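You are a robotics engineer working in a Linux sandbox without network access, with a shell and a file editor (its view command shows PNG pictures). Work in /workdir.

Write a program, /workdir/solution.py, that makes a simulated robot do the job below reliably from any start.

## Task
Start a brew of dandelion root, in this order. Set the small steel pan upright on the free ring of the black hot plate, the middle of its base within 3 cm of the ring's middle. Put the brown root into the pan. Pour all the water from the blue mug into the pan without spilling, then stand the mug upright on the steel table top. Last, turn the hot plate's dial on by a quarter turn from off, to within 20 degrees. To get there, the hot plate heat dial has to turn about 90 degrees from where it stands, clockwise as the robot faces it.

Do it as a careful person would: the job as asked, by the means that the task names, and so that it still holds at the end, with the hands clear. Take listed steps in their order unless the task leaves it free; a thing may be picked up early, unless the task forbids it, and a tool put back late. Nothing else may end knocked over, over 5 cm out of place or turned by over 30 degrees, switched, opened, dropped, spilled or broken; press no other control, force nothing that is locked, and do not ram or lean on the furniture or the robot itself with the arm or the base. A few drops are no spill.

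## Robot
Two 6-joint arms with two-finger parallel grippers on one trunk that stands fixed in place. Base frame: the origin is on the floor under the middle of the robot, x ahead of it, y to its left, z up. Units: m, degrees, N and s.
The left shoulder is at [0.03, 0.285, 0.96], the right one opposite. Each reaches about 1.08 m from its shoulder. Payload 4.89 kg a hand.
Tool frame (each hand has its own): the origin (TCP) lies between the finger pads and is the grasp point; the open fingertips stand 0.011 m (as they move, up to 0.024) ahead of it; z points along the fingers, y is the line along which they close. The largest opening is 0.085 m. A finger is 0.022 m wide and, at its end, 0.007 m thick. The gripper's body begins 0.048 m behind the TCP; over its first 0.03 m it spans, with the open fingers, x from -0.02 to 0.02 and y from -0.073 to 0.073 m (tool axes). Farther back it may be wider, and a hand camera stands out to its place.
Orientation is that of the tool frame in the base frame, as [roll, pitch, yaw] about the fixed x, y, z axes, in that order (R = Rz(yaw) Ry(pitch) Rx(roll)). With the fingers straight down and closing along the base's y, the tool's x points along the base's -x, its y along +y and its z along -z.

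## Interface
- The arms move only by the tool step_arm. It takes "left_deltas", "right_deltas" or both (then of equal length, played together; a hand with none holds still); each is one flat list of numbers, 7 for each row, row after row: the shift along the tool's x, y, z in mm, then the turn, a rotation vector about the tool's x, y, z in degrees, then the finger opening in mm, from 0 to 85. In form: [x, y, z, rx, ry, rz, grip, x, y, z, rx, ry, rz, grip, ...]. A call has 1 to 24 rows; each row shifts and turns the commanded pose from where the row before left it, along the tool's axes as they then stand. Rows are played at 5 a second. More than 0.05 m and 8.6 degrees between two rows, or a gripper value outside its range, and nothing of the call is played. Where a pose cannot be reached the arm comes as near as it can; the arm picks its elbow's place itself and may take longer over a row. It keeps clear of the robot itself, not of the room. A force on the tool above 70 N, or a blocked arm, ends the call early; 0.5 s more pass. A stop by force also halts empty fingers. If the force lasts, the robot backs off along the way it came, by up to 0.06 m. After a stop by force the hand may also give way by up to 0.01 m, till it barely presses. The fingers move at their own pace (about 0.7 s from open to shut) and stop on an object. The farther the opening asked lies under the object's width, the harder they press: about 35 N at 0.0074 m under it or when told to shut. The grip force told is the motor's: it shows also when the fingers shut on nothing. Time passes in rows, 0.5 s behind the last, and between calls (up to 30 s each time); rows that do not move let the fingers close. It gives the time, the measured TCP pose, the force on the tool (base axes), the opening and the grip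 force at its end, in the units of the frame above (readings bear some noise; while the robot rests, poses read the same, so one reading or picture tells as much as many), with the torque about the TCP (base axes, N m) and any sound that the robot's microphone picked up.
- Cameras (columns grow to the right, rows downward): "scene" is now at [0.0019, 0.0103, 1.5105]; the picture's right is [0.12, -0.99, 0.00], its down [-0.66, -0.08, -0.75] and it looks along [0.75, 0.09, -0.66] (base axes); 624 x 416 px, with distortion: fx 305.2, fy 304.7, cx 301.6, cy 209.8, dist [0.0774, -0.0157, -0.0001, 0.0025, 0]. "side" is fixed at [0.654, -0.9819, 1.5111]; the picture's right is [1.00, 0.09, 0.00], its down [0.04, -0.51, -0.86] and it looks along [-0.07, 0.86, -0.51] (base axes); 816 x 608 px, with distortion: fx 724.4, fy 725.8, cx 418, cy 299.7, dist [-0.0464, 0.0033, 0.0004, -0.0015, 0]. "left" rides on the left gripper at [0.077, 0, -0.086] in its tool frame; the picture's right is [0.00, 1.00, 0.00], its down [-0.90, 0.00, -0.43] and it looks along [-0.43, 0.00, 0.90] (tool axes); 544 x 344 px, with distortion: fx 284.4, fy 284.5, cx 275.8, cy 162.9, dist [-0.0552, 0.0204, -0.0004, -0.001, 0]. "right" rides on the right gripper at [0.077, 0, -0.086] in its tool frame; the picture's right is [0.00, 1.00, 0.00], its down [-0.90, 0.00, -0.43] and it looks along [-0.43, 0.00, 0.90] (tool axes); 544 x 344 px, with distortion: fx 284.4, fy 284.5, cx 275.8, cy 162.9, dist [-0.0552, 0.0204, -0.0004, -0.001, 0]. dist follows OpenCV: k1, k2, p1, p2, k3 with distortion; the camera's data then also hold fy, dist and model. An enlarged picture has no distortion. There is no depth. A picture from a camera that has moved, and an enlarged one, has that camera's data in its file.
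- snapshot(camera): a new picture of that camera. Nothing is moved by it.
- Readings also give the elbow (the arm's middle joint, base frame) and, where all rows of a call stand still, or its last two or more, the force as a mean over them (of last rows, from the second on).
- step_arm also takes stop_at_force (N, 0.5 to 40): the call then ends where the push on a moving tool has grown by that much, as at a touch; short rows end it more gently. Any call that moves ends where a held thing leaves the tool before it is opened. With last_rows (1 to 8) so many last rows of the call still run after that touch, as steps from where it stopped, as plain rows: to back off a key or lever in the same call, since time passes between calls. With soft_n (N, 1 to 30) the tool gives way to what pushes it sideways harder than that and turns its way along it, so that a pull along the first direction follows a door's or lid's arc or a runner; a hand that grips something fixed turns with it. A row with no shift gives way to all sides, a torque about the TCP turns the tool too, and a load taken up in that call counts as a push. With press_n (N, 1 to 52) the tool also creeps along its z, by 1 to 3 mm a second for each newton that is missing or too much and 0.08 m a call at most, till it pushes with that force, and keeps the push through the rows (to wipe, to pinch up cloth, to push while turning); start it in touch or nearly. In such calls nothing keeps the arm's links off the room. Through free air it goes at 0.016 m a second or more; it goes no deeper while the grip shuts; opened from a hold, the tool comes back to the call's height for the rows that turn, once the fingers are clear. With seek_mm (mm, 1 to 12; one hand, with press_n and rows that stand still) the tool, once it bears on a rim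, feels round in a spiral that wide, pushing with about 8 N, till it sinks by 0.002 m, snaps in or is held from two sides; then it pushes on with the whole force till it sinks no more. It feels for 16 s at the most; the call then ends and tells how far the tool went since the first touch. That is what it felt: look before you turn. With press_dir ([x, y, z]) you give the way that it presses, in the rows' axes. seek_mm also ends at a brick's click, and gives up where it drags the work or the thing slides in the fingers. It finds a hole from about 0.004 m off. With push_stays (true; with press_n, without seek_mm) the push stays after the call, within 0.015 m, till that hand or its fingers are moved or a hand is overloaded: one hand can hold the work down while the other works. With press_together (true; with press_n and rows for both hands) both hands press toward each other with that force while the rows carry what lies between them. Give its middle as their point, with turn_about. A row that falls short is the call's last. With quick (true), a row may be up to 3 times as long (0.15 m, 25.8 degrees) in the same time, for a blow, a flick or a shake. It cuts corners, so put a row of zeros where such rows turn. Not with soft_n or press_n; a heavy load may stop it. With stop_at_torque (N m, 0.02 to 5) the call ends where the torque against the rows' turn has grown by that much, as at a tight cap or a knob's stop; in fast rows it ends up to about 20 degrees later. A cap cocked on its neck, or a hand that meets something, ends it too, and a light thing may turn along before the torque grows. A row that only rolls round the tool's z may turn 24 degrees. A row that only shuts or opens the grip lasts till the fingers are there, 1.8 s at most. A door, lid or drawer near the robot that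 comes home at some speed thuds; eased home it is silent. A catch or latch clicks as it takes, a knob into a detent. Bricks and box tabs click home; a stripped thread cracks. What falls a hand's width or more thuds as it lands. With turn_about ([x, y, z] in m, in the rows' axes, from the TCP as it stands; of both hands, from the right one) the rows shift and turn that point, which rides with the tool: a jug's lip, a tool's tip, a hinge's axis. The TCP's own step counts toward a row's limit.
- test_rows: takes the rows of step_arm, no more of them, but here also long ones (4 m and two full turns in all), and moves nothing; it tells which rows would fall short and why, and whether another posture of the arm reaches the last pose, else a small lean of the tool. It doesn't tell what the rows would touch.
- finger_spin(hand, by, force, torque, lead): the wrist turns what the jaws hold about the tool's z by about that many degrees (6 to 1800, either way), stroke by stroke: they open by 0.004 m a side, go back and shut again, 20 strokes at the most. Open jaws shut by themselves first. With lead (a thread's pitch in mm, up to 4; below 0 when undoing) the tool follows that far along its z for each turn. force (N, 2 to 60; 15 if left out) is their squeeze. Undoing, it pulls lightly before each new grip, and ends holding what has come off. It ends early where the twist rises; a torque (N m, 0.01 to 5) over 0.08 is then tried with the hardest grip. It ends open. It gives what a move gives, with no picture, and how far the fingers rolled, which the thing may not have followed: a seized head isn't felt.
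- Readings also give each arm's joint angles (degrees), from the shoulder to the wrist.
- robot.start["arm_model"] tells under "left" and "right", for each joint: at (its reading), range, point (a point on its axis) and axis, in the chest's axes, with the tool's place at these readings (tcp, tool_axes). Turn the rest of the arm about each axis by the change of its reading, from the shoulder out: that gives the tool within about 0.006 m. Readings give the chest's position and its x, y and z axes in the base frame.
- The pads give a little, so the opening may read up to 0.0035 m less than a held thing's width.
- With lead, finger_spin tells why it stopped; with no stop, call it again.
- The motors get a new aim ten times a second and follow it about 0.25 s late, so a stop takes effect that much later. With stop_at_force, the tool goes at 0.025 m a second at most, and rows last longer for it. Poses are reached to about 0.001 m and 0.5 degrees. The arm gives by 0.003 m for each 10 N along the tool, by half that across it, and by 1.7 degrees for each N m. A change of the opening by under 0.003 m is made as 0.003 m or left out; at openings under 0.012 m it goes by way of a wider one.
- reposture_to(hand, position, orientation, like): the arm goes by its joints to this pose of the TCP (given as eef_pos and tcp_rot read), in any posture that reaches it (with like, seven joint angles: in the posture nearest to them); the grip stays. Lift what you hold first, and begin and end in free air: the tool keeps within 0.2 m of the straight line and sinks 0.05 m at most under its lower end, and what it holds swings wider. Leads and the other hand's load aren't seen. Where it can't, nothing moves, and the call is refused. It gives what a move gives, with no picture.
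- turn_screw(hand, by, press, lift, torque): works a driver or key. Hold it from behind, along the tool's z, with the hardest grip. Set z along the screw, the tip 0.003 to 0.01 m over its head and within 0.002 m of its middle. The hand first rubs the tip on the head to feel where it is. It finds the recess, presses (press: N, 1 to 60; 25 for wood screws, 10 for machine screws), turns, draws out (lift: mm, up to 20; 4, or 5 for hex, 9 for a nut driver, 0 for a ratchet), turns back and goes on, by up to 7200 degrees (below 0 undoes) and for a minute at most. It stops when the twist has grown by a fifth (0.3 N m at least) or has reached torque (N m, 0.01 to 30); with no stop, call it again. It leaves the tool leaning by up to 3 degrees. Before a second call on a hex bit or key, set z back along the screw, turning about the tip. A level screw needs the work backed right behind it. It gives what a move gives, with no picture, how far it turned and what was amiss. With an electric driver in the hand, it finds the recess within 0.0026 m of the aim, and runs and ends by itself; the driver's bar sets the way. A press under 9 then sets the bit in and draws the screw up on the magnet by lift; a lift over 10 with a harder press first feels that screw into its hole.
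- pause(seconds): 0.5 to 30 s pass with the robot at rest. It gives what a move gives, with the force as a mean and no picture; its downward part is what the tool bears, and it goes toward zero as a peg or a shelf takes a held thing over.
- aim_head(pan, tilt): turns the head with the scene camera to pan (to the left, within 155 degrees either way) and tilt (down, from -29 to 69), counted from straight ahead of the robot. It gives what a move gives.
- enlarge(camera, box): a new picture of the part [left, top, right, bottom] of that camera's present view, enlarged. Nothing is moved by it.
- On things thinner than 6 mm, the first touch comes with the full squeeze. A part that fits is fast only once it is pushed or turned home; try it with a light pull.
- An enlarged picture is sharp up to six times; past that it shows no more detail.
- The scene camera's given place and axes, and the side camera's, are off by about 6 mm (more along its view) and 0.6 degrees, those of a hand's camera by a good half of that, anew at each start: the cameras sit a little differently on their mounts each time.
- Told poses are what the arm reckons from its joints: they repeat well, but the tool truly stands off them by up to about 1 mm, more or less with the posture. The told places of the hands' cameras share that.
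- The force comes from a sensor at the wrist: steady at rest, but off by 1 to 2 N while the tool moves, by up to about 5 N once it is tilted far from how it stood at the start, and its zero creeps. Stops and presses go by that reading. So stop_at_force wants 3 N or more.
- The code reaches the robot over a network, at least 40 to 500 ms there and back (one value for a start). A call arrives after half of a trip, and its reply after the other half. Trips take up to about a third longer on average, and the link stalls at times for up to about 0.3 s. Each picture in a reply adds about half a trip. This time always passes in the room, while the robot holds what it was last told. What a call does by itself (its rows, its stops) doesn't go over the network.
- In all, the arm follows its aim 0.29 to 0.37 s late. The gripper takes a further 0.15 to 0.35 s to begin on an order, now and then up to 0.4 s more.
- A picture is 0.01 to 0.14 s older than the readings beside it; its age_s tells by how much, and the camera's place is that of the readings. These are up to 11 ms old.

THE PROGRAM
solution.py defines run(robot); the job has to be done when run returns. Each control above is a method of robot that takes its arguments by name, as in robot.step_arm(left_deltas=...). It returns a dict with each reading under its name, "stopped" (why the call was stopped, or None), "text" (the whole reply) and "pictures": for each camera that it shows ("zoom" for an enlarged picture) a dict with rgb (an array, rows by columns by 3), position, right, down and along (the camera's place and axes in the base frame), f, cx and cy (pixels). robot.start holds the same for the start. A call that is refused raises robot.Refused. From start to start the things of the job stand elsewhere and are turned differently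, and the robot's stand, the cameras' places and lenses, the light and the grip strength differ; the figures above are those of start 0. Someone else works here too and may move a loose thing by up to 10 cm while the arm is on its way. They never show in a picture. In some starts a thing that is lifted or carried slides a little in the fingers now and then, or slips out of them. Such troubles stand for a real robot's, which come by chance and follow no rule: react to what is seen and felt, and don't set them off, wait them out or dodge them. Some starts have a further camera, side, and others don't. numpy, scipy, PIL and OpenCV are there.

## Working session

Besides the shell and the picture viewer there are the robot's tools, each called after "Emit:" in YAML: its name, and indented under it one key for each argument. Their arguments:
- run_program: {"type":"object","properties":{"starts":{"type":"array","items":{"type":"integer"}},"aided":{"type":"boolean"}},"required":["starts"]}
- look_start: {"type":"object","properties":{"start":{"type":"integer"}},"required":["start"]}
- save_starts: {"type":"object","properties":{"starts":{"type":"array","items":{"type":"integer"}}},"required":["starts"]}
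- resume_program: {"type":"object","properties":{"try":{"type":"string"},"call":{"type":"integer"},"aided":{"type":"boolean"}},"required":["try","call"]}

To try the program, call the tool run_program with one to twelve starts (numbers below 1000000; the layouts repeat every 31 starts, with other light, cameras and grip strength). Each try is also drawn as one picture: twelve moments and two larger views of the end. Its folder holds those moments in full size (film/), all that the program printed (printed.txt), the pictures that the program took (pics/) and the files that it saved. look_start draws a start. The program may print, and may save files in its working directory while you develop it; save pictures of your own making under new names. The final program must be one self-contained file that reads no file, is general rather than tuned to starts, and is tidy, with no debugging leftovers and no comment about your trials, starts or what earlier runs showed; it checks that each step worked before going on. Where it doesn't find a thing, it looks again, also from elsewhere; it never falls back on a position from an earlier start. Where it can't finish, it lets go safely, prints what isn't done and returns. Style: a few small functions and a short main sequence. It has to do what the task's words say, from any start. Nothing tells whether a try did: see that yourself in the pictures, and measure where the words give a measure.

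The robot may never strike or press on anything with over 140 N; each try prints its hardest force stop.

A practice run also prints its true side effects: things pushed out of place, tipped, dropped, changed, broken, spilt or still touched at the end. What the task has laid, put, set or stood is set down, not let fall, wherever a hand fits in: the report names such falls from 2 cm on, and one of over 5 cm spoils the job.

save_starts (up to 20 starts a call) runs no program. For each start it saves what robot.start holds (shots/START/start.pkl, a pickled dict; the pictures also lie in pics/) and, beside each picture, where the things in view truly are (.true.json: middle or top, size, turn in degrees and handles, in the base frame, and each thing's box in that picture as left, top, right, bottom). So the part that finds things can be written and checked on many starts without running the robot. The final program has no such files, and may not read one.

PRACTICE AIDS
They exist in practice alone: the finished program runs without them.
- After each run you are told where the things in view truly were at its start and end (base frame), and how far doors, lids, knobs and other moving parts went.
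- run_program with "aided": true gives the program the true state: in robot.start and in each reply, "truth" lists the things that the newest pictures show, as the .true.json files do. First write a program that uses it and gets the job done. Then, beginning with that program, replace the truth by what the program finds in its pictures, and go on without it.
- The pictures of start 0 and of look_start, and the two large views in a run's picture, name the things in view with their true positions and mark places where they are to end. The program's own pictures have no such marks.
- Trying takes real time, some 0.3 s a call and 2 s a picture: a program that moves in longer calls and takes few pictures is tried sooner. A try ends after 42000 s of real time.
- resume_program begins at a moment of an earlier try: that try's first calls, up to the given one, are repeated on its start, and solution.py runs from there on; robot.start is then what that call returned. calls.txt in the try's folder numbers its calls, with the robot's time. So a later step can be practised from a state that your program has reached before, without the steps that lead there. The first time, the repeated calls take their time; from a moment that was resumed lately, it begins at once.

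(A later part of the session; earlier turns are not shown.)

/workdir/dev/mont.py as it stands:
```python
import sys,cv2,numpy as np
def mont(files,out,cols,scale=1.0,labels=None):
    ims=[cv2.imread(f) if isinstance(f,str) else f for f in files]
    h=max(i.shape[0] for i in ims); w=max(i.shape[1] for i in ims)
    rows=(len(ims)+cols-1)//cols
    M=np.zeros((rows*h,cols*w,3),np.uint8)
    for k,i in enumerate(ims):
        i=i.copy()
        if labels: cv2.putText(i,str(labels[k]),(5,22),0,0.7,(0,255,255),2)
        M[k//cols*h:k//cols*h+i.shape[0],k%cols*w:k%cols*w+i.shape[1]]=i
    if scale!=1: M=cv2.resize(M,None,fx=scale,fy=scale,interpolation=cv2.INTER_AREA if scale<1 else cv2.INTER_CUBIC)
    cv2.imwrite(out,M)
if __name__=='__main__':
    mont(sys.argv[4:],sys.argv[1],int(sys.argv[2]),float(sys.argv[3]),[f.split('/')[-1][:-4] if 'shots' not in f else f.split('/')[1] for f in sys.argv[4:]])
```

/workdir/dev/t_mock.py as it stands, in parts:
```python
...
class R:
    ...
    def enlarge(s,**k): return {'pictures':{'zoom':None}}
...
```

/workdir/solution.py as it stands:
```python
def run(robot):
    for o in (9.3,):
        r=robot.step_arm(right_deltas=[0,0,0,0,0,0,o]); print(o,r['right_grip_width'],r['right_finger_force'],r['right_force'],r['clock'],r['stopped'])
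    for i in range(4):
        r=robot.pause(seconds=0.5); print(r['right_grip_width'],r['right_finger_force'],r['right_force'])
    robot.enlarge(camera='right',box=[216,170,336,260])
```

```bash
cd /workdir; cat dev/p_see.py
```

```text
# ---------------------------------------------------------------- seeing: models of the things are matched to pictures


def blur(image, sigma):
    return cv2.GaussianBlur(image, (0, 0), sigma)


class View:
    """A picture, as the features by which things are told: edges, darkness, blue and brown."""

    def __init__(self, picture, opening=None):
        self.picture, self.eye = picture, np.array(picture["position"])
        self.axes = np.array([picture["right"], picture["down"], picture["along"]])
        logs = np.log(blur(picture["rgb"].astype("f4"), 0.7) + 25)
        red, green, blue = logs.transpose(2, 0, 1)
        self.dark, self.blue = -logs.mean(2), blue - np.maximum(red, green)
        self.brown = np.minimum(blur(green - blue, 0.8), 3 * blur(red - green, 0.8))
        self.seen = np.pad(np.ones(np.subtract(red.shape, 4), "f4"), 2)
        for sign in (1, -1) if opening is not None else ():
            self.hide_finger(sign, opening / 2)
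        down, right = np.gradient(logs, axis=(0, 1))
        slope = np.mean((right + 1j * down) ** 2, axis=2)  # squared, so that light-to-dark counts like dark-to-light
        size = np.sqrt(np.abs(slope))
        edges = slope / (size + 1e-6) / (blur(size, 4) + 0.015)
        self.edges = blur(edges.real, 1.0) + 1j * blur(edges.imag, 1.0)

    def hide_finger(self, sign, aside):
        tool = np.eye(4)
        tool[:3] = np.c_[-self.axes[1], self.axes[0], self.axes[2], self.eye]
        tip = 0.026 - 7 * aside ** 2
        pad = [(x, aside + y, z) for x in (-0.012, 0.012) for y in (-0.001, 0.008) for z in (tip, tip - 0.04)]
        links = [(x, y, z) for x in (-0.014, 0.014) for y, z in (
            (aside, tip - 0.04), (aside + 0.024, tip - 0.034), (0.07, -0.06), (0.0, -0.062))]
        for corners in (pad, links):
            pixels = self.pixels(carry(tool @ inv(CAMERA), np.multiply(corners, (1, sign, 1))))
            cv2.fillConvexPoly(self.seen, cv2.convexHull(np.c_[pixels.real, pixels.imag].astype("i4")), 0)

    def scale(self, points):
        """Pixels to the metre at these points."""
        return self.picture["f"] / np.maximum((points - self.eye) @ self.axes[2], 0.01)

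    def pixels(self, points):
        """Where points show, as column + 1j * row."""
        camera, local = self.picture, (points - self.eye) @ self.axes.T
        x, y = (np.clip(local[..., k] / np.maximum(local[..., 2], 1e-3), -1.5, 1.5) for k in (0, 1))
        (k1, k2, p1, p2, k3), r2 = camera.get("dist", [0] * 5), x * x + y * y
        bulge = 1 + r2 * (k1 + r2 * (k2 + r2 * k3)) + 2 * (p1 * y + p2 * x)
        return (camera["cx"] + camera["f"] * (x * bulge + p2 * r2)
                + 1j * (camera["cy"] + camera.get("fy", camera["f"]) * (y * bulge + p1 * r2)))

    def at(self, image, pixels):
        return image[np.clip(pixels.imag + 0.5, 0, image.shape[0] - 1).astype(int),
                     np.clip(pixels.real + 0.5, 0, image.shape[1] - 1).astype(int)]

    def spots(self, height, step):
        """The points at this height that show at every so many pixels."""
        rows, columns = np.mgrid[0:self.seen.shape[0]:step, 0:self.seen.shape[1]:step].reshape(2, -1)
        camera = self.picture
        rays = np.c_[columns - camera["cx"], rows - camera["cy"], np.full(len(rows), camera["f"])] @ self.axes
        rays = rays[rays[:, 2] < -0.25 * camera["f"]]
        return self.eye + rays * (height - self.eye[2]) / rays[:, 2:]

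    def mean(self, values, pixels):
        """The mean over what isn't hidden, scaled down where much is."""
        seen = self.at(self.seen, pixels)
        return (values * seen).sum(-1) / np.maximum(seen.sum(-1), 0.6 * seen.shape[-1])

    def outline(self, poses, *lines):
        """For each pose, how well the picture's edges follow these lines of a model."""
        traces = [self.pixels(placed(poses, line)) for line in lines]
        middles = np.hstack([(trace[:, 1:] + trace[:, :-1]) / 2 for trace in traces])
        courses = np.hstack([np.diff(trace) for trace in traces]) + 1e-9
        return self.mean(np.minimum(-(self.at(self.edges, middles) * courses.conj() / courses).real, 1.5), middles)

    def rod(self, feature, poses, line, radii, cap):
        """For each pose, by how much a rod along this line stands out in a feature from what lies on both sides of it."""
        points = placed(poses, line)
        trace = self.pixels(points)
        course, half = np.gradient(trace, axis=1) + 1e-9, radii * self.scale(points)
        across = 1j * course / np.abs(course)
        inside = np.mean([self.at(feature, trace + across * half * k) for k in (-0.6, 0, 0.6)], 0)
        left, right = (self.at(feature, trace + across * (1.15 * half + 2.5) * k) for k in (-1, 1))
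        return self.mean(np.clip((inside - np.maximum(left, right)) / cap, -1, 1), trace)


def placed(poses, points):
    return np.asarray(points, float) @ poses[:, :3, :3].transpose(0, 2, 1) + poses[:, None, :3, 3]


def nudges(x=0, y=0, z=0, roll=0, pitch=0, yaw=0):
    """Every combination of these shifts and turns, as poses."""
    table = np.stack(np.meshgrid(x, y, z, roll, pitch, yaw), -1).reshape(-1, 6).astype(float)
    poses = np.tile(np.eye(4), (len(table), 1, 1))
    poses[:, :3, 3], poses[:, :3, :3] = table[:, :3], Rotation.from_rotvec(table[:, 3:], degrees=True).as_matrix()
    return poses


def upright_at(points):
    poses = np.tile(np.eye(4), (len(points), 1, 1))
    poses[:, :3, 3] = points
    return poses


def peaks(score, poses, count, apart=0.012):
    """The best few of these poses that aren't next to a better one."""
    scores = np.concatenate([[]] + [score(poses[k:k + 5000]) for k in range(0, len(poses), 5000)])
    while count and len(poses):
        best, count = poses[scores.argmax()], count - 1
        yield best
        far = np.linalg.norm(poses[:, :3, 3] - best[:3, 3], axis=1) > apart
        poses, scores = poses[far], scores[far]


def refine(score, pose, pivot=np.eye(4), **reach):
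    """The best pose within this reach of the given one, as (score, pose)."""
    for part in (1, 0.25, 0.08):
        poses = pose @ pivot @ nudges(**{way: np.linspace(-far, far, 9) * part for way, far in reach.items()}) @ inv(pivot)
        scores = score(poses)
        pose = poses[scores.argmax()]
    return scores.max(), pose


def best_above(least, fits):
    score, pose = max(fits, key=first, default=(0, None))
    NOTE('fit', score)
    return pose if score > least else None


def best_heading(score, pose):
    return next(peaks(score, pose @ nudges(yaw=np.arange(0, 360, 2)), 1))


def hoop(radius, z, count=32):
    return circle(radius, z, count)[[*range(count), 0]]


PLATE_TOP = [np.linspace((*a, PLATE_Z), (*b, PLATE_Z), 17) for a, b in (
    ((-0.176, -0.14), (0.143, -0.14)), ((0.143, -0.14), (0.143, 0.14)),
    ((0.143, 0.14), (-0.176, 0.14)), ((-0.176, 0.14), (-0.176, -0.14)))]


def find_plate(view):
    """The hot plate's frame, by the two circles of its ring and the outline of its top."""
    def ring(poses):
        return view.outline(poses, hoop(0.104, PLATE_Z), hoop(0.044, PLATE_Z, 16))

    def whole(poses):
        return np.sqrt(np.maximum(ring(poses), 0) * np.maximum(view.outline(poses, *PLATE_TOP), 0))

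    spots = view.spots(PLATE_Z, 2) * (1, 1, 0)
    spots = spots[np.linalg.norm(spots, axis=1) < 1.3]
    found = [refine(whole, best_heading(whole, refine(ring, pose, x=0.006, y=0.006)[1]), x=0.003, y=0.003, yaw=3)
             for pose in peaks(ring, upright_at(spots), 5)]
    return best_above(0.8, found)


def sides(line, half_widths):
    return [line + np.outer(half_widths, (0, sign, 0)) for sign in (1, -1)]


RIMS = {"pan": hoop(0.0695, 0.07), "mug": hoop(0.0425, 0.078)}
PAN_HANDLE = np.linspace((0.075, 0, 0.055), (0.2, 0, 0.086), 16), np.interp(range(16), (4, 12), (0.0105, 0.015))
ROOT_BENDS = (-1.1, 0, 1.1)
MUG_HANDLE = carry(shift(0.05, 0, 0.045) @ turn(x=90), circle(0.022, count=16)[[4, 3, 2, 1, 0, 15]]), np.full(6, 0.0075)


def find_vessel(view, vessel, spots, sure):
    """A vessel that stands on one of these spots, by its rim and handle. To be sure, the handle has to show well."""
    def rim(poses):
        return view.outline(poses, RIMS[vessel.name])

    def handle(poses):
        if vessel is PAN:
            return 0.6 * view.outline(poses, *sides(*PAN_HANDLE)) + 0.6 * view.rod(view.dark, poses, *PAN_HANDLE, 0.35)
        return 0.4 * view.outline(poses, *sides(*MUG_HANDLE)) + view.rod(view.blue, poses, *MUG_HANDLE, 0.25)

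    fits = [refine(rim, pose, x=0.005, y=0.005) for pose in peaks(rim, upright_at(spots), 8)]
    for score, pose in sorted(fits, key=first, reverse=True):
        pose = best_heading(handle, pose)
        skin = view.at(view.blue, view.pixels(carry(pose, np.r_[circle(MUG.wall, 0.04, 16), MUG_HANDLE[0]])))
        is_blue = np.sort(skin)[-5:].mean() > np.median(view.blue) + 0.14
        NOTE(vessel.name, score, handle(pose[None])[0], np.sort(skin)[-5:].mean() - np.median(view.blue))
        if score > 0.85 and (is_blue or vessel is PAN) and (handle(pose[None])[0] > 0.3 or vessel is MUG and not sure):
            return pose
    return None


def root_likeness(view, poses, bend=0.0):
    along = np.linspace(-0.063, 0.063, 15)
    line, radii = np.c_[along, bend * (along - 0.015) ** 2, 0 * along], 0.005 + 0.043 * along
    brown = view.rod(view.brown, poses, line[6:], radii[6:], 0.25)
    shape = view.outline(poses, *sides(line, radii)) + view.rod(view.dark, poses, line, radii, 0.5)
    return np.sqrt(np.maximum(brown, 0) * np.maximum(shape, 0))


def find_root(view, poses, least):
    """The root near one of these poses: a tapered, slightly bent rod that is darker and browner than its ground."""
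    return best_above(least, [refine(partial(root_likeness, view, bend=bend), pose @ turn(z=flip), x=0.024, y=0.004, yaw=8)
                              for pose in peaks(partial(root_likeness, view), poses, 3, 0.04)
                              for bend in ROOT_BENDS for flip in (0, 180)])


def find_root_in_pan(view, pan):
    lies = product(range(0, 360, 6), np.arange(-0.03, 0.031, 0.003))
    return find_root(view, np.array([root_pose(pan, *lie) for lie in lies]), 0.3)


def footholds(view, plate, height):
    """The places on the table and on the hot plate above which something at this height would show."""
    found = []
    for level in (TABLE_Z, PLATE_Z):
        spots = view.spots(level + height, 2) - (0, 0, height)
        x, y, _ = carry(inv(plate), spots).T
        on_plate, in_oven = (abs(x + 0.0165) < 0.16) & (abs(y) < 0.14), (x > -0.125) & (y > 0.425)
        found.append(spots[(abs(x) < 0.288) & (y > -0.25) & (y < 0.9) & ~in_oven & (on_plate == (level == PLATE_Z))])
    return np.concatenate(found)


def find(view, thing, plate, sure):
    """The pose of a thing on the table or the hot plate, or None."""
    if thing is not ROOT:
        return find_vessel(view, thing, footholds(view, plate, thing.height), sure)
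    spots = footholds(view, plate, 0.007) + (0, 0, 0.007)
    browner = view.at(view.brown - blur(view.brown, 8), view.pixels(spots))
    poses = upright_at(spots[np.argsort(browner)[-400:]])[:, None] @ nudges(yaw=np.arange(0, 360, 10))
    return find_root(view, poses.reshape(-1, 4, 4), 0.62 if sure else 0.5)


def silhouette(view, vessel, pose):
    """The lines of a vessel that show from the camera: its rim, the near side of its foot and its two flanks."""
    x, y, _ = carry(inv(pose), view.eye)
    angles = np.arctan2(y, x) + np.arccos(min(vessel.wall / np.hypot(x, y), 1)) * np.linspace(-1, 1, 13)
    foot = np.c_[vessel.wall * np.cos(angles), vessel.wall * np.sin(angles), np.full(13, 0.003)]
    flanks = [np.linspace(end, end + (0, 0, vessel.height - 0.01), 9) for end in foot[[0, -1]]]
    return [RIMS[vessel.name], foot * (0.97, 0.97, 1)] + flanks


def refit(view, thing, pose, pivot=np.eye(4), **reach):
    """The pose of a thing that is expected within this reach of the given one, or None."""
    if thing is ROOT:
        return best_above(0.35, [refine(partial(root_likeness, view, bend=bend), pose, **reach) for bend in ROOT_BENDS])
    lines = silhouette(view, thing, pose)
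    return best_above(0.4, [refine(lambda poses: view.outline(poses, *lines), pose, pivot, **reach)])


def find_dial(view, plate):
    """The dial, turned about its x as its bar stands, or None."""
    face = carry(shift(-0.014) @ turn(y=90), hoop(0.0155, 0))
    bar = sides(np.linspace((-0.023, 0, -0.014), (-0.023, 0, 0.014), 17), np.full(17, 0.0038))

    def likeness(poses):
        return (view.outline(poses, face) + view.outline(poses, *bar)) / 2

    shifts = np.arange(-0.012, 0.0121, 0.0008)
    poses = plate @ DIAL @ nudges(y=shifts, z=shifts, roll=np.arange(-40, 140, 5))
    return best_above(0.45, [refine(likeness, pose, y=0.001, z=0.001, roll=6) for pose in peaks(likeness, poses, 3, 0.002)])
```

```bash
cd /workdir; cat dev/p_job.py; cat dev/p_debug.py; cat dev/build.sh dev/dbg.sh
```

```text
# ---------------------------------------------------------------- the robot at the table


class Trouble(Exception):
    """A step can't go on as planned."""


def require(condition, otherwise):
    if not condition:
        raise Trouble(otherwise)


class Hand:
    def __init__(self, robot, side):
        self.robot, self.side, self.grip, self.trail = robot, side, 85.0, []
        self.read(robot.start)

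    def read(self, reply):
        self.pose = shift(*reply[self.side + "_eef_pos"])
        self.pose[:3, :3] = Rotation.from_euler("xyz", reply[self.side + "_tcp_rot"], degrees=True).as_matrix()
        self.width, self.pressure = reply[self.side + "_grip_width"], reply[self.side + "_finger_force"]
        return reply["stopped"]

    def play(self, poses, **options):
        """Play these poses as rows; returns why that ended early, if it did."""
        for start in range(0, len(poses), 24):
            chunk, rows = poses[start:start + 24], []
            for a, b in zip([self.pose] + chunk, chunk):
                step = inv(a) @ b
                rows += [*step[:3, 3] * 1000, *Rotation.from_matrix(step[:3, :3]).as_rotvec(degrees=True), self.grip]
            stopped = self.read(self.robot.step_arm(**{self.side + "_deltas": list(map(float, rows))}, **options))
            self.trail += chunk[:1 + int(np.argmin([np.dot(gap(self.pose, pose), (1, 0.002)) for pose in chunk]))]
            if stopped or np.greater(gap(self.pose, chunk[-1]), (0.01, 4)).any():
                return stopped or "it fell short"
        return None

    def move(self, *path, grip=None, step=0.04, twist=7.0):
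        self.grip = self.grip if grip is None else grip
        stopped = self.play(between([self.pose, *path], step, twist))
        require(not stopped, f"the arm was stopped: {stopped}")

    def feel(self, goal, force):
        """Go slowly toward the goal; True if that ends at a touch."""
        return bool(self.play(between([self.pose, goal], step=0.005), stop_at_force=force))

    def squeeze(self, grip, **options):
        self.grip = grip
        self.play([self.pose], **options)

    def view(self, box=None):
        if box:
            return View(self.robot.enlarge(camera=self.side, box=box)["pictures"]["zoom"])
        return View(self.robot.snapshot(camera=self.side)["pictures"][self.side], self.width)


class Bench:
    """The working hand, what it holds, and where things were last seen."""

    def __init__(self, robot):
        self.robot, self.hands = robot, {side: Hand(robot, side) for side in ("left", "right")}
        self.hand = self.idle = self.plate = self.held = self.hold = self.held_look = None
        self.places, self.doubted = {}, {}

    def blocks(self, but=None):
        blocks = [block(np.eye(4), *spans) for spans in TRUNK] + [block(self.plate, *spans) for spans in FURNITURE]
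        for vessel in (PAN, MUG):
            if vessel.name in self.places and vessel is not but:
                blocks += vessel_blocks(vessel, self.places[vessel.name])
        return blocks + arm_blocks(self.idle.side, self.idle.pose)

    def go(self, goal, load=NO_LOAD, **manner):
        score, path = route(self.hand.side, self.hand.pose, goal, self.blocks(but=self.held), load)
        require(score > 0, "there is no free way for the arm")
        self.hand.move(*path[1:], **manner)

    def views(self, spot, distance, facing=(0, 0, -1), count=2, box=None):
        """Views of a spot by the hand camera, each from another side."""
        poses = viewpoints(self.hand.side, self.hand.pose, spot, distance, self.blocks(), facing)
        while poses and count:
            score, path = route(self.hand.side, self.hand.pose, poses[0], self.blocks())
            poses = [pose for pose in poses if gap(pose, path[-1])[1] > (35 if score > 0.5 else 1)]
            if score > 0.5:
                count -= 1
                self.hand.move(*path[1:], grip=85)
                yield self.hand.view(box)

    def sweep(self):
        """Views of the surroundings: by the head, and by the hands where their arms are in its way."""
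        for hand in self.hands.values():
            hand.move(parked(hand.side))
        for aside in (0, -35, 35):
            self.robot.aim_head(pan=self.robot.start["head pan, tilt"][0] + aside, tilt=38)
            yield View(self.robot.enlarge(camera="scene", box=[132, 90, 492, 330])["pictures"]["zoom"])
            for hand in self.hands.values():
                hand.move(parked(hand.side, aside))
                yield hand.view()

    def find_plate(self):
        for view in self.sweep():
            self.plate = find_plate(view)
            if self.plate is not None:
                self.hand, self.idle = list(self.hands.values())[::1 if self.plate[1, 3] > 0 else -1]
                self.idle.move(parked(self.idle.side))
                for near in self.views(carry(self.plate, (-0.03, 0, PLATE_Z)), 0.42):
                    plate = find_plate(near)
                    if plate is not None:
                        self.plate = plate
                        return
                self.go(parked(self.hand.side))
        raise Trouble("I can't find the hot plate")

    def guesses(self, thing):
        """Where a thing may be: where it was last seen, then what shows in wide views of the table."""
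        if thing.name in self.places:
            yield self.places[thing.name]
        for x, y in ((-0.12, 0.25), (-0.15, 0.0), (-0.15, 0.5)):
            for view in self.views(carry(self.plate, (x, y, TABLE_Z)), 0.52):
                for other in (PAN, MUG, ROOT):
                    pose = find(view, other, self.plate, False) if other is thing or other.name not in self.places else None
                    if pose is not None:
                        self.places[other.name] = pose
                        if other is thing:
                            yield pose

    def locate(self, thing):
        for guess in self.guesses(thing):
            for view in self.views(carry(guess, thing.middle), 0.3):
                pose = find(view, thing, self.plate, True)
                if pose is not None:
                    self.places[thing.name] = pose
                    return pose
        raise Trouble(f"I can't find the {thing.name}")

    def confirm(self, thing):
        """See that a thing is still where it was, and tell its place, made more exact across the fingers."""
        place, across = self.places[thing.name], self.hand.pose[:3, 1] * (1, 1, 0)
        seen = refit(self.hand.view(), thing, place, x=0.012, y=0.012)
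        if seen is not None:
            return shift(*across * (across @ (seen - place)[:3, 3])) @ place
        earlier, self.doubted[thing.name] = self.doubted.get(thing.name, np.eye(4)), place
        require(gap(earlier, place)[0] < 0.01, f"the {thing.name} seems to have been moved")
        return place

    def pinch(self, vessel, plan):
        hand = self.hand
        self.go(lifted(self.places[vessel.name] @ plan.grasp, HOVER), grip=vessel.opening)
        place = self.confirm(vessel)
        grasp = place @ plan.grasp
        hand.move(lifted(grasp, HOVER - 0.01))
        require(not hand.feel(grasp, 3.5), f"the hand met something on its way down to the {vessel.name}")
        hand.squeeze(0)
        require(hand.width > 0.002, f"the fingers missed the {vessel.name}")
        self.held, self.hold, hand.trail = vessel, plan.hold, [grasp]
        if vessel is MUG:
            seen = refit(hand.view(), MUG, place, x=0.006, y=0.006, z=0.006)
            require(seen is not None, "I can't see the mug in the fingers")
            self.held_look = plan.grasp, inv(seen) @ hand.pose
        hand.move(lifted(grasp, 0.01), lifted(place @ plan.hold, 0.03), step=0.008, twist=2)

    def check_mug(self):
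        """See how the mug has turned in the fingers since they took it; returns its pose."""
        grasp, look = self.held_look
        seen = refit(self.hand.view(), MUG, self.hand.pose @ inv(look), look @ shift(z=0.005), roll=18, pitch=18, yaw=6)
        require(seen is not None, "I can't see the mug in the fingers")
        self.hold = grasp @ inv(look) @ inv(seen) @ self.hand.pose
        NOTE('mug tilt', np.degrees(np.arccos(seen[2, 2])))
        return self.hand.pose @ inv(self.hold)

    def carry(self, goal):
        self.go(goal, vessel_balls(self.held, self.hold), step=0.02, twist=4)

    def stand(self, place):
        """Carry the held vessel over this place, lower it till it bears there, and let go."""
        hand, vessel = self.hand, self.held
        self.carry(lifted(place @ self.hold, 0.03))
        if vessel is MUG:
            self.check_mug()
            hand.move(lifted(place @ self.hold, 0.025), twist=3)
        goal = place @ self.hold
        require(hand.feel(lifted(goal, -0.015), 4.5) and hand.width > 0.002, f"the {vessel.name} didn't come to stand")
        NOTE('stood at', (hand.pose - goal)[:3, 3].round(4), hand.width)
        if hand.pose[2, 3] > goal[2, 3] + 0.007:  # it has slid in the fingers and stands on its edge
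            hand.feel(goal, 8)
            NOTE('pressed', (hand.pose - goal)[:3, 3].round(4), hand.width)
        hand.squeeze(vessel.opening)
        self.held, self.places[vessel.name] = None, place
        hand.move(lifted(hand.pose, HOVER), step=0.015)

    def move_vessel(self, vessel, places):
        plan = plan_carry(self.hand.side, vessel, self.places[vessel.name], places, self.blocks(but=vessel))
        require(plan, f"the {vessel.name} is out of reach")
        self.pinch(vessel, plan)
        self.stand(plan.path[-1] @ inv(plan.hold))
        return self.locate(vessel)

    def let_go(self):
        """Put back what the hand still holds, the way it came, and lift the hand clear."""
        hand = self.hand
        if self.held and hand.width > 0.002:
            back = hand.trail[::-1]
            hand.play(between([hand.pose] + [pose for pose in back if gap(pose, back[-1])[0] > 0.015], 0.02, 4))
            hand.feel(lifted(back[-1], -0.01), 4.5)
        self.held = None
        hand.squeeze(max(hand.grip, 32))
        hand.play(between([hand.pose, lifted(hand.pose, HOVER)], 0.015))


# ---------------------------------------------------------------- the job


def set_pan(bench):
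    def off_ring(pan):
        return gap(pan, bench.plate @ shift(z=PLATE_Z))[0]

    require(next(bench.guesses(MUG), None) is not None, "I can't find the mug, which the arm has to keep clear of")
    if off_ring(bench.locate(PAN)) > 0.017:
        require(off_ring(bench.move_vessel(PAN, ring_places(bench.plate))) < 0.017, "the pan stands off the ring")


def root_is_in_pan(bench, looks):
    for view in bench.views(carry(bench.places["pan"], PAN.middle), 0.3, count=looks):
        pan = refit(view, PAN, bench.places["pan"], x=0.012, y=0.012)
        root = None if pan is None else find_root_in_pan(view, pan)
        if root is not None:
            bench.places["pan"], bench.places["root"] = pan, root
            return True
    return False


def take_root(bench, grasp):
    hand = bench.hand
    bench.go(bench.places["root"] @ grasp @ shift(z=-HOVER), grip=35)
    grasp = bench.confirm(ROOT) @ grasp
    hand.move(grasp @ shift(z=-0.045))
    require(not hand.feel(lifted(grasp, 0.008), 3.5), "the hand met something on its way down to the root")
    hand.feel(lifted(grasp, -0.008), 3)
    hand.move(lifted(hand.pose, 0.003))
    for opening in (10.5, 9.3, 8.1, 6.9):  # no farther than it takes to hold it, as it would break
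        hand.squeeze(opening)
        if hand.pressure > 12:
            break
    NOTE('root grip', hand.width, hand.pressure)
    require(hand.pressure > 12, "the fingers missed the root")
    bench.held, hand.trail = ROOT, [hand.pose]
    hand.move(lifted(grasp, 0.03), step=0.01)


def add_root(bench):
    set_pan(bench)
    if root_is_in_pan(bench, 1):
        return
    hand = bench.hand
    plan = plan_root(hand.side, bench.locate(ROOT), bench.places["pan"], bench.blocks(but=PAN))
    require(plan, "the root is out of reach")
    take_root(bench, plan.grasp)
    above, laid = plan.path
    bench.go(above, root_balls(plan.hold), step=0.03)
    bench.confirm(PAN)
    hand.move(lifted(laid, 0.03), step=0.015)
    hand.feel(lifted(laid, -0.02), 3)
    NOTE('laid', (hand.pose - laid)[:3, 3].round(4), hand.width, hand.pressure)
    hand.squeeze(22)
    bench.held = None
    hand.move(above, step=0.015)
    require(root_is_in_pan(bench, 3), "I can't see the root in the pan")


def pour_water(bench):
    def planned(mug):
        return plan_pour(hand.side, mug, bench.places["pan"], bench.places["root"], bench.blocks(but=MUG))

    def tip(poses, **manner):
        hand.move(*[pose @ inv(plan.hold) @ bench.hold for pose in poses], **manner)

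    hand = bench.hand
    set_pan(bench)
    plan = planned(bench.locate(MUG))
    if not plan or plan.score < 0.3:
        plan = planned(bench.move_vessel(MUG, table_places(bench.plate)))
    require(plan, "the mug is out of reach")
    bench.pinch(MUG, plan)
    bench.carry(plan.path[0])
    bench.confirm(PAN)
    bench.check_mug()
    way_back = list(hand.trail)
    tip(plan.path, step=0.008, twist=1.7)
    bench.robot.pause(seconds=2.5)
    emptied = bench.check_mug()[2, 2] < np.cos(np.radians(97))
    if not emptied:
        tip(plan.path[-1:], step=0.008, twist=1.7)
        bench.robot.pause(seconds=2.5)
        emptied = bench.check_mug()[2, 2] < np.cos(np.radians(97))
    tip(plan.path[-2::-1], step=0.02, twist=5.1)
    hand.trail = way_back
    require(emptied, "the mug didn't tip far enough")


def stand_mug(bench):
    if bench.held:
        hand = bench.hand
        bench.stand(plan_stand(hand.side, hand.pose, bench.hold, table_places(bench.plate), bench.blocks(but=MUG)))
    if bench.locate(MUG)[2, 3] > TABLE_Z + 0.01:
        bench.move_vessel(MUG, table_places(bench.plate))


def read_dial(bench):
    """The dial's frame, and how far it has been turned on."""
    expected = bench.plate @ DIAL
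    for view in bench.views(carry(expected, (-0.015, 0, 0)), 0.22, expected[:3, 0], 3, [166, 93, 386, 233]):
        dial = find_dial(view, bench.plate)
        if dial is not None:
            moved = inv(expected) @ dial
            NOTE('dial', moved[:3, 3].round(4), np.degrees(np.arctan2(moved[2, 1], moved[1, 1])))
            return expected @ shift(*moved[:3, 3] * 0.6), np.degrees(np.arctan2(moved[2, 1], moved[1, 1]))
    raise Trouble("I can't see the dial")


def twist_dial(bench, dial, by):
    """Grip the dial and turn it in three strokes, letting the hand settle on its middle before each."""
    hand, angles = bench.hand, np.linspace(-by / 2, by / 2, 19)
    bench.go(dial_pose(dial, angles[0], 0.03, 0.06), grip=48)
    try:
        require(not hand.feel(dial_pose(dial, angles[0], 0.026), 3.5), "the hand met something on its way to the dial")
        require(hand.feel(dial_pose(dial, angles[0], 0.0), 3), "the fingers didn't reach the dial's foot")
        dial = dial @ shift(0.012 + carry(inv(dial), (hand.pose @ shift(z=0.014))[:3, 3])[0])
        hand.move(dial_pose(dial, angles[0]))
        for start in (0, 6, 12):
            hand.squeeze(0, soft_n=3)
            require(hand.width > 0.028, "the fingers missed the dial")
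            NOTE('centred', (inv(dial_pose(dial, angles[start])) @ hand.pose)[:3, 3].round(4), gap(dial_pose(dial, angles[start]), hand.pose)[1], hand.width)
            dial = shift(*(hand.pose - dial_pose(dial, angles[start]))[:3, 3]) @ dial
            hand.move(*[dial_pose(dial, angle) for angle in angles[start + 1:start + 7]])
    finally:
        hand.squeeze(48)
        hand.play(between([hand.pose, hand.pose @ shift(z=-HOVER)], 0.015))


def turn_dial(bench):
    dial, angle = read_dial(bench)
    if abs(angle - 90) > 13:
        twist_dial(bench, dial, 90 if abs(angle) < 13 else 90 - angle)
        require(abs(read_dial(bench)[1] - 90) <= 13, "the dial doesn't stand at a quarter turn")


STEPS = [("set the pan on the ring", set_pan), ("put the root into the pan", add_root), ("pour the water", pour_water),
         ("stand the mug on the table", stand_mug), ("turn the dial", turn_dial)]


def attempt(step, bench, tries=5):
    for left in reversed(range(tries)):
        try:
            return step(bench)
        except (Trouble, bench.robot.Refused) as trouble:
            print(f"{trouble}." + (" I'll try again." if left else ""))
            bench.let_go()
    raise Trouble("that went wrong too often")


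def run(robot):
    bench, todo = Bench(robot), list(STEPS)
    try:
        bench.find_plate()
        while todo:
            attempt(todo[0][1], bench)
            todo.pop(0)
        bench.go(parked(bench.hand.side))
    except (Trouble, robot.Refused) as trouble:
        print(f"Stopping, as {trouble}.")
    print("Not done: " + "; ".join(name for name, _ in todo) + "." if todo else "The brew is started.")


import pickle, sys
def NOTE(*a):
    f=sys._getframe(1); w=[]
    while f and f.f_code.co_name not in ('attempt','run'): w.append(f.f_code.co_name); f=f.f_back
    print('  .',*[round(float(x),4 if abs(x)<0.05 else 2) if isinstance(x,(float,np.floating)) else x for x in a],'@','<'.join([n for n in w if n not in('best_above','find','refit','find_vessel','find_root')][:3]))
_locate=Bench.locate
def _loc(self,thing):
    P=_locate(self,thing); t=next((t for t in self.robot.truth if t['name']=={'pan':'milk pan','mug':'enamel mug','root':'dandelion root'}[thing.name]),None)
    l=inv(self.plate)@P; e=''
    if t:
        dx,dy={'pan':(-0.075,0.003),'mug':(-0.016,0),'root':(0,0)}[thing.name]; d=inv(shift(*t['centre'][:2])@turn(z=t['yaw'])@shift(dx,dy))@P
        e='err %.0f %.0f %.0f'%(d[0,3]*1000,d[1,3]*1000,heading(d))
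    print('  = %s %.3f %.3f %.3f %.0f'%(thing.name,*l[:3,3],heading(l)),e); return P
Bench.locate=_loc
class _Spy:
    def __init__(self, robot):
        self.robot, self.start, self.Refused, self.n, self.log, self.last, self.clock = robot, robot.start, robot.Refused, 0, [], {}, 0
        self.widths = {}; self.note(robot.start, 'start')
    def note(self, reply, where):
        self.truth = reply.get('truth', [])
        for t in reply.get('truth', []):
            if t['name'] in ('milk pan', 'enamel mug', 'dandelion root'):
                key = (*np.round(t['centre'], 3).tolist(), round(t.get('yaw', 0)), round(t.get('tilt', 0)))
                old = self.last.get(t['name'])
                if old and (np.abs(np.subtract(key, old)) > (.002, .002, .002, 2, 2)).any():
                    print('      truth', t['name'], key, 'at', where)
                self.last[t['name']] = key
    def __getattr__(self, name):
        def call(**kw):
            reply = getattr(self.robot, name)(**kw); self.n += 1
            f = sys._getframe(1); where = []
            while f and f.f_code.co_name not in ('attempt', 'run'):
                where.append(f.f_code.co_name); f = f.f_back
            where = '<'.join(where)
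            self.note(reply, where)
            if reply.get('stopped') and 'as much as was asked' not in reply['stopped']:
                print('   STOP', self.n, where, reply['stopped'])
            heard = [l for l in reply['text'].split('\n') if l.startswith('heard')]
            if heard: print('   ', self.n, where, heard)
            for cam, p in (reply.get('pictures') or {}).items():
                if 'truth' in reply: p['truth'] = reply['truth']
                if name in ('snapshot', 'enlarge'):
                    self.log.append(dict(p, rgb=cv2.imencode('.png', p['rgb'])[1].tobytes(), where=where, call=self.n, cam=cam, width=self.widths.get(kw['camera'])))
            self.widths.update({c: reply[c + '_grip_width'] for c in ('left', 'right') if c + '_grip_width' in reply})
            self.clock = reply.get('clock', self.clock)
            return reply
        return call
_run = run
def run(robot):
    spy, out = _Spy(robot), sys.stdout
    sys.stdout = open('debug.txt', 'w')
    try:
        _run(spy)
    finally:
        print('calls', spy.n, 'clock', spy.clock)
        sys.stdout.close(); sys.stdout = out
        print(''.join(l for l in open('debug.txt') if 'again' in l or 'Stopping' in l or 'Not done' in l or 'STOP' in l)[:900], end='')
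        pickle.dump(spy.log, open('log.pkl', 'wb'))
cd /workdir; cat dev/p_core.py dev/p_plan.py dev/p_see.py dev/p_job.py dev/p_debug.py > solution.py; python -m py_compile solution.py; python -m pyflakes solution.py 2>/dev/null
grep -v "truth" /workdir/runs/$1/debug.txt | grep -v "@ guesses" | sed 's/^ *//; s/^\. //; s/ *fit / /; s/<[a-z_<]*$//' | tr '\n' ';' | cut -c1-${2:-2500}; echo
```

```bash
cd /workdir; ls runs | tail -20; cat solution.py | tail -40; cat runs/018_start49/calls.txt | sed -n 25,55p; cat dev/logs.py dev/e_show.py
```

```text
010_start20
010_start25
010_start27
010_start28
010_start29
010_start3
010_start7
010_start9
011_start14
012_start18
013_start18
014_start18
015_start18
016_start18
017_start18
018_start40
018_start49
019_start49
020_start49
021_start49
def run(robot):
    for o in (9.3,):
        r=robot.step_arm(right_deltas=[0,0,0,0,0,0,o]); print(o,r['right_grip_width'],r['right_finger_force'],r['right_force'],r['clock'],r['stopped'])
    for i in range(4):
        r=robot.pause(seconds=0.5); print(r['right_grip_width'],r['right_finger_force'],r['right_force'])
    robot.enlarge(camera='right',box=[216,170,336,260])
25 52.4 s snapshot
26 54.1 s step_arm
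27 54.4 s snapshot
28 55.9 s step_arm
29 56.2 s snapshot
30 59.9 s step_arm
31 60.3 s snapshot
32 63.2 s step_arm
33 63.5 s snapshot
34 71.1 s step_arm
35 75.8 s step_arm
36 76.0 s snapshot
37 77.3 s step_arm
38 79.8 s step_arm
39 81.6 s step_arm
40 82.7 s step_arm
41 84.2 s step_arm
42 86.3 s step_arm
43 87.4 s step_arm
44 89.2 s step_arm
45 90.7 s step_arm
46 95.2 s step_arm
47 95.4 s snapshot
48 97.3 s step_arm
49 99.8 s step_arm
50 101.3 s step_arm
51 103.4 s step_arm
52 105.6 s step_arm
53 105.9 s snapshot
54 107.3 s step_arm
55 107.6 s snapshot
import sys,pickle,glob; sys.path.insert(0,'/workdir/dev')
import numpy as np,cv2
from scipy.spatial.transform import Rotation
from mont import mont
def log(run):
    L=pickle.load(open(glob.glob(f'/workdir/runs/{run}/log.pkl')[0],'rb'))
    for p in L:
        p['rgb']=cv2.imdecode(np.frombuffer(p['rgb'],'u1'),1); p['run']=run
        C=np.eye(4); C[:3]=np.c_[-np.array(p['down']),p['right'],p['along'],p['position']]
        K=np.eye(4); K[:3,3]=0.077,0,-0.086; K[:3,:3]=Rotation.from_euler('y',-25.4,degrees=True).as_matrix(); p['T']=C@np.linalg.inv(K)
    return L
def bgr(p): return np.ascontiguousarray(p['rgb'][:,:,::-1])
from e_base import *
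from e_base import _seen
def crop(p,v,centre,rad,size=310):
    c=v.pixels(centre); h=rad*v.scale(centre); k=size/(2*h)
    M=np.array([[k,0,size/2-k*c.real],[0,k,size/2-k*c.imag]])
    im=cv2.warpAffine(bgr(p),M,(size,size),flags=cv2.INTER_CUBIC)
    def dr(pose,*lines,col=(0,255,0)):
        for l in lines:
            for q in v.pixels(carry(pose,l)): cv2.circle(im,(int(round(k*q.real+M[0,2])),int(round(k*q.imag+M[1,2]))),1,col,-1)
    return im,dr
def sheet(ims,cols=6,out='/tmp/m.png'):
    ims=ims+[ims[0]*0]*(-len(ims)%cols); cv2.imwrite(out,np.vstack([np.hstack(ims[i:i+cols]) for i in range(0,len(ims),cols)]))
def label(im,t): cv2.putText(im,t,(3,14),0,0.45,(0,255,255),1)
if __name__=='__main__':
  R=pickle.load(open('/tmp/R.pkl','rb')); ims=[]
  for n,ves,rad in (('pan',PAN,0.16),('mug',MUG,0.085)):
    G=[r for r in R if r[3]==n and r[4] and r[8]<0.012]
    G=sorted(G,key=lambda r:r[6])
    for r in G[:3]+[G[10],G[25],G[-5]]:
        p=log(r[0])[r[1]]; v=View(p); t=tpose(n,p); P=t@r[10]
        im,dr=crop(p,v,carry(t,(0.07*(n=='pan'),0,0.06)),rad); H=(PAN_HANDLE if n=='pan' else MUG_HANDLE)[0]
        dr(P,RIM_EDGES[n][0],H); dr(t,H,col=(0,0,255)); label(im,'%s %d %.2f %.2f %.2f'%(r[0][4:],r[1],*r[5:8])); ims.append(im)
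  sheet(ims)
```

```bash
cd /workdir; for r in runs/019* runs/020* runs/021*; do echo == $r; ls $r; cat $r/printed.txt | head -30; done; cat shots/18/pics/000_scene.true.json | head -c 2500
```

```text
== runs/019_start49
calls.txt
film
film.png
printed.txt
solution.py
['right_eef_pos: [0.5654, -0.033, 0.9287]', 'right_tcp_rot: [179.5, 19.9, 85.4]', 'right_force: [-1.4, -0.8, -1.0]', 'right_mean force: [-1.41, -0.67, -0.97]', 'right_grip_width: 0.0148', 'right_finger_force: 1.3']
== runs/020_start49
calls.txt
film
film.png
printed.txt
solution.py
['right_eef_pos: [0.5653, -0.033, 0.9287]', 'right_tcp_rot: [179.5, 19.9, 85.4]', 'right_force: [-1.5, -0.8, -1.2]', 'right_mean force: [-1.38, -0.77, -0.87]', 'right_grip_width: 0.0108', 'right_finger_force: 0.2']
== runs/021_start49
calls.txt
film
film.png
pics
printed.txt
solution.py
9.3 0.0097 34.6 [-1.6, -0.7, -1.1] 84.1 None
0.0087 0.0 [-1.5, -0.8, -0.9]
0.0087 0.4 [-1.8, -0.8, -0.8]
0.0087 0.1 [-1.5, -0.5, -1.0]
0.0087 0.0 [-1.2, -0.7, -1.2]
{"time_s": 0.0, "things": [{"name": "milk pan", "centre": [0.765, 0.19, 0.949], "size": [0.288, 0.145, 0.098], "yaw": 180.0, "tilt": 0, "foot_top_z": [0.9, 0.998], "handles": [[0.68, 0.187, 0.976]], "box": [276, 183, 315, 228]}, {"name": "hot plate", "top": [0.815, -0.15, 0.965], "size": [0.15, 0.15], "yaw": -90.0}, {"name": "dandelion root", "centre": [0.564, -0.027, 0.908], "size": [0.135, 0.016, 0.016], "yaw": -95.0, "tilt": 0, "foot_top_z": [0.899, 0.916], "box": [327, 267, 375, 277]}, {"name": "enamel mug", "centre": [0.589, 0.38, 0.94], "size": [0.118, 0.086, 0.08], "yaw": -127.0, "tilt": 0, "foot_top_z": [0.9, 0.98], "handles": [[0.555, 0.335, 0.951]], "box": [199, 218, 233, 254]}, {"name": "hot plate heat dial", "centre": [0.619, -0.23, 0.937], "handles": [[0.62, -0.23, 0.937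]], "moves": "turns", "axis": [-0.98, 0.0, 0.22], "pivot": [0.629, -0.23, 0.934], "now": 210.0, "shut_open": [210.0, 0.0], "box": [418, 251, 431, 266]}, {"name": "mini oven temperature dial", "centre": [0.683, 0.318, 1.092], "handles": [[0.684, 0.318, 1.092]], "moves": "turns", "axis": [1.0, 0.0, 0.0], "pivot": [0.693, 0.318, 1.092], "now": -0.0, "shut_open": [0.0, 270.0], "box": [238, 177, 249, 189]}, {"name": "mini oven timer dial", "centre": [0.683, 0.318, 0.994], "handles": [[0.684, 0.318, 0.994]], "moves": "turns", "axis": [1.0, 0.0, 0.0], "pivot": [0.693, 0.318, 0.994], "now": -0.0, "shut_open": [0.0, 270.0], "box": [242, 204, 252, 215]}]}
```

```bash
cd /workdir; cat > solution.py <<'E'
def run(robot):
    for o in (10.6,10.3,10.0,9.7,9.4):
        robot.step_arm(right_deltas=[0,0,0,0,0,0,20])
        r=robot.step_arm(right_deltas=[0,0,0,0,0,0,o]); s=[(r['right_grip_width'],r['right_finger_force'])]
        for i in range(2):
            r=robot.pause(seconds=0.5); s.append((r['right_grip_width'],r['right_finger_force']))
        print(o,s)
        robot.enlarge(camera='right',box=[216,170,336,260])
E
ls runs/021_start49/pics
```

```text
060_zoom.json
060_zoom.png
```

Emit:
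resume_program:
  try: "018_start49"
  call: 40
  aided: true

```text
start 49: the program ran to its end; ended at 112 s after 25 calls; force stops 0; side effects: root is still touched; picture: runs/022_start49/film.png
truly, at the start (base frame, m): milk pan middle [0.765, 0.19, 0.949], turned 180.0 degrees; hot plate top [0.815, -0.15, 0.965], turned -90.0 degrees; dandelion root middle [0.564, -0.027, 0.908], turned -95.0 degrees; enamel mug middle [0.589, 0.38, 0.94], turned -127.0 degrees; hot plate heat dial middle [0.619, -0.23, 0.937], turned to 210.0 degrees (shut 210.0, open 0.0); mini oven temperature dial middle [0.683, 0.318, 1.092], turned to -0.0 degrees (shut 0.0, open 270.0)
truly, at the end (base frame, m): milk pan middle [0.77, -0.203, 1.014], turned -126.0 degrees; dandelion root middle [0.564, -0.027, 0.908], turned -95.0 degrees; enamel mug middle [0.589, 0.38, 0.94], turned -127.0 degrees; cooking table top top [0.824, 0.2, 0.9], turned -90.0 degrees; hot plate heat dial middle [0.619, -0.23, 0.937], turned to 210.0 degrees (shut 210.0, open 0.0); hot plate middle [0.795, -0.15, 0.932], turned -90.0 degrees; mini oven timer dial middle [0.683, 0.318, 0.994], turned to -0.0 degrees (shut 0.0, open 270.0); mini oven temperature dial middle [0.683, 0.318, 1.092], turned to -0.0 degrees (shut 0.0, open 270.0)
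truly, parts that move: hot plate heat dial turns from 210 (shut) to 0 (open) degrees: 210 at the start, 210 to 210 on the way, 210 at the end; mini oven temperature dial turns from 0 (shut) to 270 (open) degrees: -0 at the start, -0 to -0 on the way, -0 at the end; mini oven timer dial turns from 0 (shut) to 270 (open) degrees: -0 at the start, -0 to -0 on the way, -0 at the end
10.6 [(0.0108, 0.3), (0.0108, 0.7), (0.0108, 0.2)]
10.3 [(0.0108, 2.1), (0.0108, 2.7), (0.0108, 3.0)]
10.0 [(0.0108, 0.6), (0.0108, 0.9), (0.0108, 0.8)]
9.7 [(0.0104, 3.1), (0.0104, 3.0), (0.0104, 3.0)]
9.4 [(0.0104, 4.9), (0.0104, 5.1), (0.0104, 4.7)]
```

```bash
cd /workdir; cat > solution.py <<'E'
def run(robot):
    for o in (9.4,9.1,8.8,8.5,8.1,7.7,7.2,6.5):
        robot.step_arm(right_deltas=[0,0,0,0,0,0,20])
        r=robot.step_arm(right_deltas=[0,0,0,0,0,0,o]); s=[(r['right_grip_width'],r['right_finger_force'])]
        for i in range(1):
            r=robot.pause(seconds=0.5); s.append((r['right_grip_width'],r['right_finger_force']))
        print(o,s,r['clock'])
E

```

```text
(no output)
```

Emit:
resume_program:
  try: "018_start49"
  call: 40
  aided: true

```text
start 49: the program ran to its end; ended at 117 s after 24 calls; force stops 0; side effects: root is still touched; picture: runs/023_start49/film.png
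truly, at the start (base frame, m): milk pan middle [0.765, 0.19, 0.949], turned 180.0 degrees; hot plate top [0.815, -0.15, 0.965], turned -90.0 degrees; dandelion root middle [0.564, -0.027, 0.908], turned -95.0 degrees; enamel mug middle [0.589, 0.38, 0.94], turned -127.0 degrees; hot plate heat dial middle [0.619, -0.23, 0.937], turned to 210.0 degrees (shut 210.0, open 0.0); mini oven temperature dial middle [0.683, 0.318, 1.092], turned to -0.0 degrees (shut 0.0, open 270.0)
truly, at the end (base frame, m): milk pan middle [0.77, -0.203, 1.014], turned -126.0 degrees; dandelion root middle [0.564, -0.027, 0.908], turned -96.0 degrees; enamel mug middle [0.589, 0.38, 0.94], turned -127.0 degrees; cooking table top top [0.824, 0.2, 0.9], turned -90.0 degrees; hot plate heat dial middle [0.619, -0.23, 0.937], turned to 210.0 degrees (shut 210.0, open 0.0); hot plate middle [0.795, -0.15, 0.932], turned -90.0 degrees; mini oven timer dial middle [0.683, 0.318, 0.994], turned to -0.0 degrees (shut 0.0, open 270.0); mini oven temperature dial middle [0.683, 0.318, 1.092], turned to -0.0 degrees (shut 0.0, open 270.0)
truly, parts that move: hot plate heat dial turns from 210 (shut) to 0 (open) degrees: 210 at the start, 210 to 210 on the way, 210 at the end; mini oven temperature dial turns from 0 (shut) to 270 (open) degrees: -0 at the start, -0 to -0 on the way, -0 at the end; mini oven timer dial turns from 0 (shut) to 270 (open) degrees: -0 at the start, -0 to -0 on the way, -0 at the end
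9.4 [(0.0104, 2.9), (0.0104, 3.3)] 86.9
9.1 [(0.0104, 4.6), (0.0104, 4.7)] 91.2
8.8 [(0.0104, 5.0), (0.0104, 6.0)] 95.5
8.5 [(0.0104, 6.7), (0.0104, 6.3)] 99.7
8.1 [(0.0104, 7.0), (0.0104, 7.2)] 104.0
7.7 [(0.0101, 17.5), (0.0101, 18.0)] 108.3
7.2 [(0.0101, 15.9), (0.0101, 16.0)] 112.7
6.5 [(0.0097, 20.0), (0.0097, 20.4)] 116.9
```

```bash
cd /workdir; grep -n -B3 -A3 "root grip" runs/018_start49/debug.txt | head -40; cat > solution.py <<'E'
def run(robot):
    for a,o in ((20,7.5),(20,7.5),(16,7.5),(14,7.5),(14,9.3),(26,7.5),(26,9.3),(35,7.5),(35,8.5),(35,9.3),(35,9.3),(10.5,9.3),(9.3,8.1),(35,9.3)):
        r0=robot.step_arm(right_deltas=[0,0,0,0,0,0,a])
        r=robot.step_arm(right_deltas=[0,0,0,0,0,0,o]); s=[(r['right_grip_width'],r['right_finger_force'])]
        t=r['clock']-r0['clock']
        for i in range(1):
            r=robot.pause(seconds=0.5); s.append((r['right_grip_width'],r['right_finger_force']))
        print(a,o,s,round(t,1))
E

```

```text
30-  = root -0.244 0.124 0.907 -94 err -1 4 0
31-  . fit 0.96 @ confirm<take_root<add_root
32-   STOP 42 play<squeeze<take_root<add_root stopped in row 1 (right hand): the held thing left the tool; the commanded pose is now the measured one
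33:  . root grip 0.0084 19.3 @ take_root<add_root
34-      truth dandelion root (0.563, -0.027, 0.937, -96, 0) at play<move<take_root<add_root
35-      truth dandelion root (0.803, -0.142, 1.097, -98, 33) at play<move<go<add_root
36-  . fit 0.57 @ confirm<add_root
```

Emit:
resume_program:
  try: "018_start49"
  call: 40
  aided: true

```text
start 49: the program ran to its end; ended at 145 s after 42 calls; force stops 0; side effects: root broken; root is still touched; picture: runs/024_start49/film.png
truly, at the start (base frame, m): milk pan middle [0.765, 0.19, 0.949], turned 180.0 degrees; hot plate top [0.815, -0.15, 0.965], turned -90.0 degrees; dandelion root middle [0.564, -0.027, 0.908], turned -95.0 degrees; enamel mug middle [0.589, 0.38, 0.94], turned -127.0 degrees; hot plate heat dial middle [0.619, -0.23, 0.937], turned to 210.0 degrees (shut 210.0, open 0.0); mini oven temperature dial middle [0.683, 0.318, 1.092], turned to -0.0 degrees (shut 0.0, open 270.0)
truly, at the end (base frame, m): milk pan middle [0.77, -0.203, 1.014], turned -126.0 degrees; dandelion root middle [0.564, -0.027, 0.908], turned -96.0 degrees; enamel mug middle [0.589, 0.38, 0.94], turned -127.0 degrees; cooking table top top [0.824, 0.2, 0.9], turned -90.0 degrees; hot plate heat dial middle [0.619, -0.23, 0.937], turned to 210.0 degrees (shut 210.0, open 0.0); hot plate middle [0.795, -0.15, 0.932], turned -90.0 degrees; mini oven timer dial middle [0.683, 0.318, 0.994], turned to -0.0 degrees (shut 0.0, open 270.0); mini oven temperature dial middle [0.683, 0.318, 1.092], turned to -0.0 degrees (shut 0.0, open 270.0)
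truly, parts that move: hot plate heat dial turns from 210 (shut) to 0 (open) degrees: 210 at the start, 210 to 210 on the way, 210 at the end; mini oven temperature dial turns from 0 (shut) to 270 (open) degrees: -0 at the start, -0 to -0 on the way, -0 at the end; mini oven timer dial turns from 0 (shut) to 270 (open) degrees: -0 at the start, -0 to -0 on the way, -0 at the end
20 7.5 [(0.0101, 18.3), (0.0101, 18.4)] 1.6
20 7.5 [(0.0101, 16.2), (0.0101, 16.3)] 1.4
16 7.5 [(0.0101, 14.6), (0.0101, 15.6)] 1.5
14 7.5 [(0.0101, 16.8), (0.0101, 16.4)] 1.6
14 9.3 [(0.0108, 1.4), (0.0091, 0.1)] 2.2
26 7.5 [(0.0084, 19.9), (0.0084, 20.4)] 1.6
26 9.3 [(0.0087, 0.8), (0.0087, 0.9)] 1.5
35 7.5 [(0.0084, 21.1), (0.0084, 21.5)] 1.5
35 8.5 [(0.0087, 0.9), (0.0087, 1.0)] 2.1
35 9.3 [(0.0097, 0.0), (0.0097, 0.1)] 1.7
35 9.3 [(0.0091, 0.0), (0.0091, 0.1)] 1.5
10.5 9.3 [(0.0104, 0.0), (0.0104, 0.1)] 1.1
9.3 8.1 [(0.0087, 3.7), (0.0087, 3.6)] 1.7
35 9.3 [(0.0087, 1.0), (0.0087, 0.7)] 1.7
```

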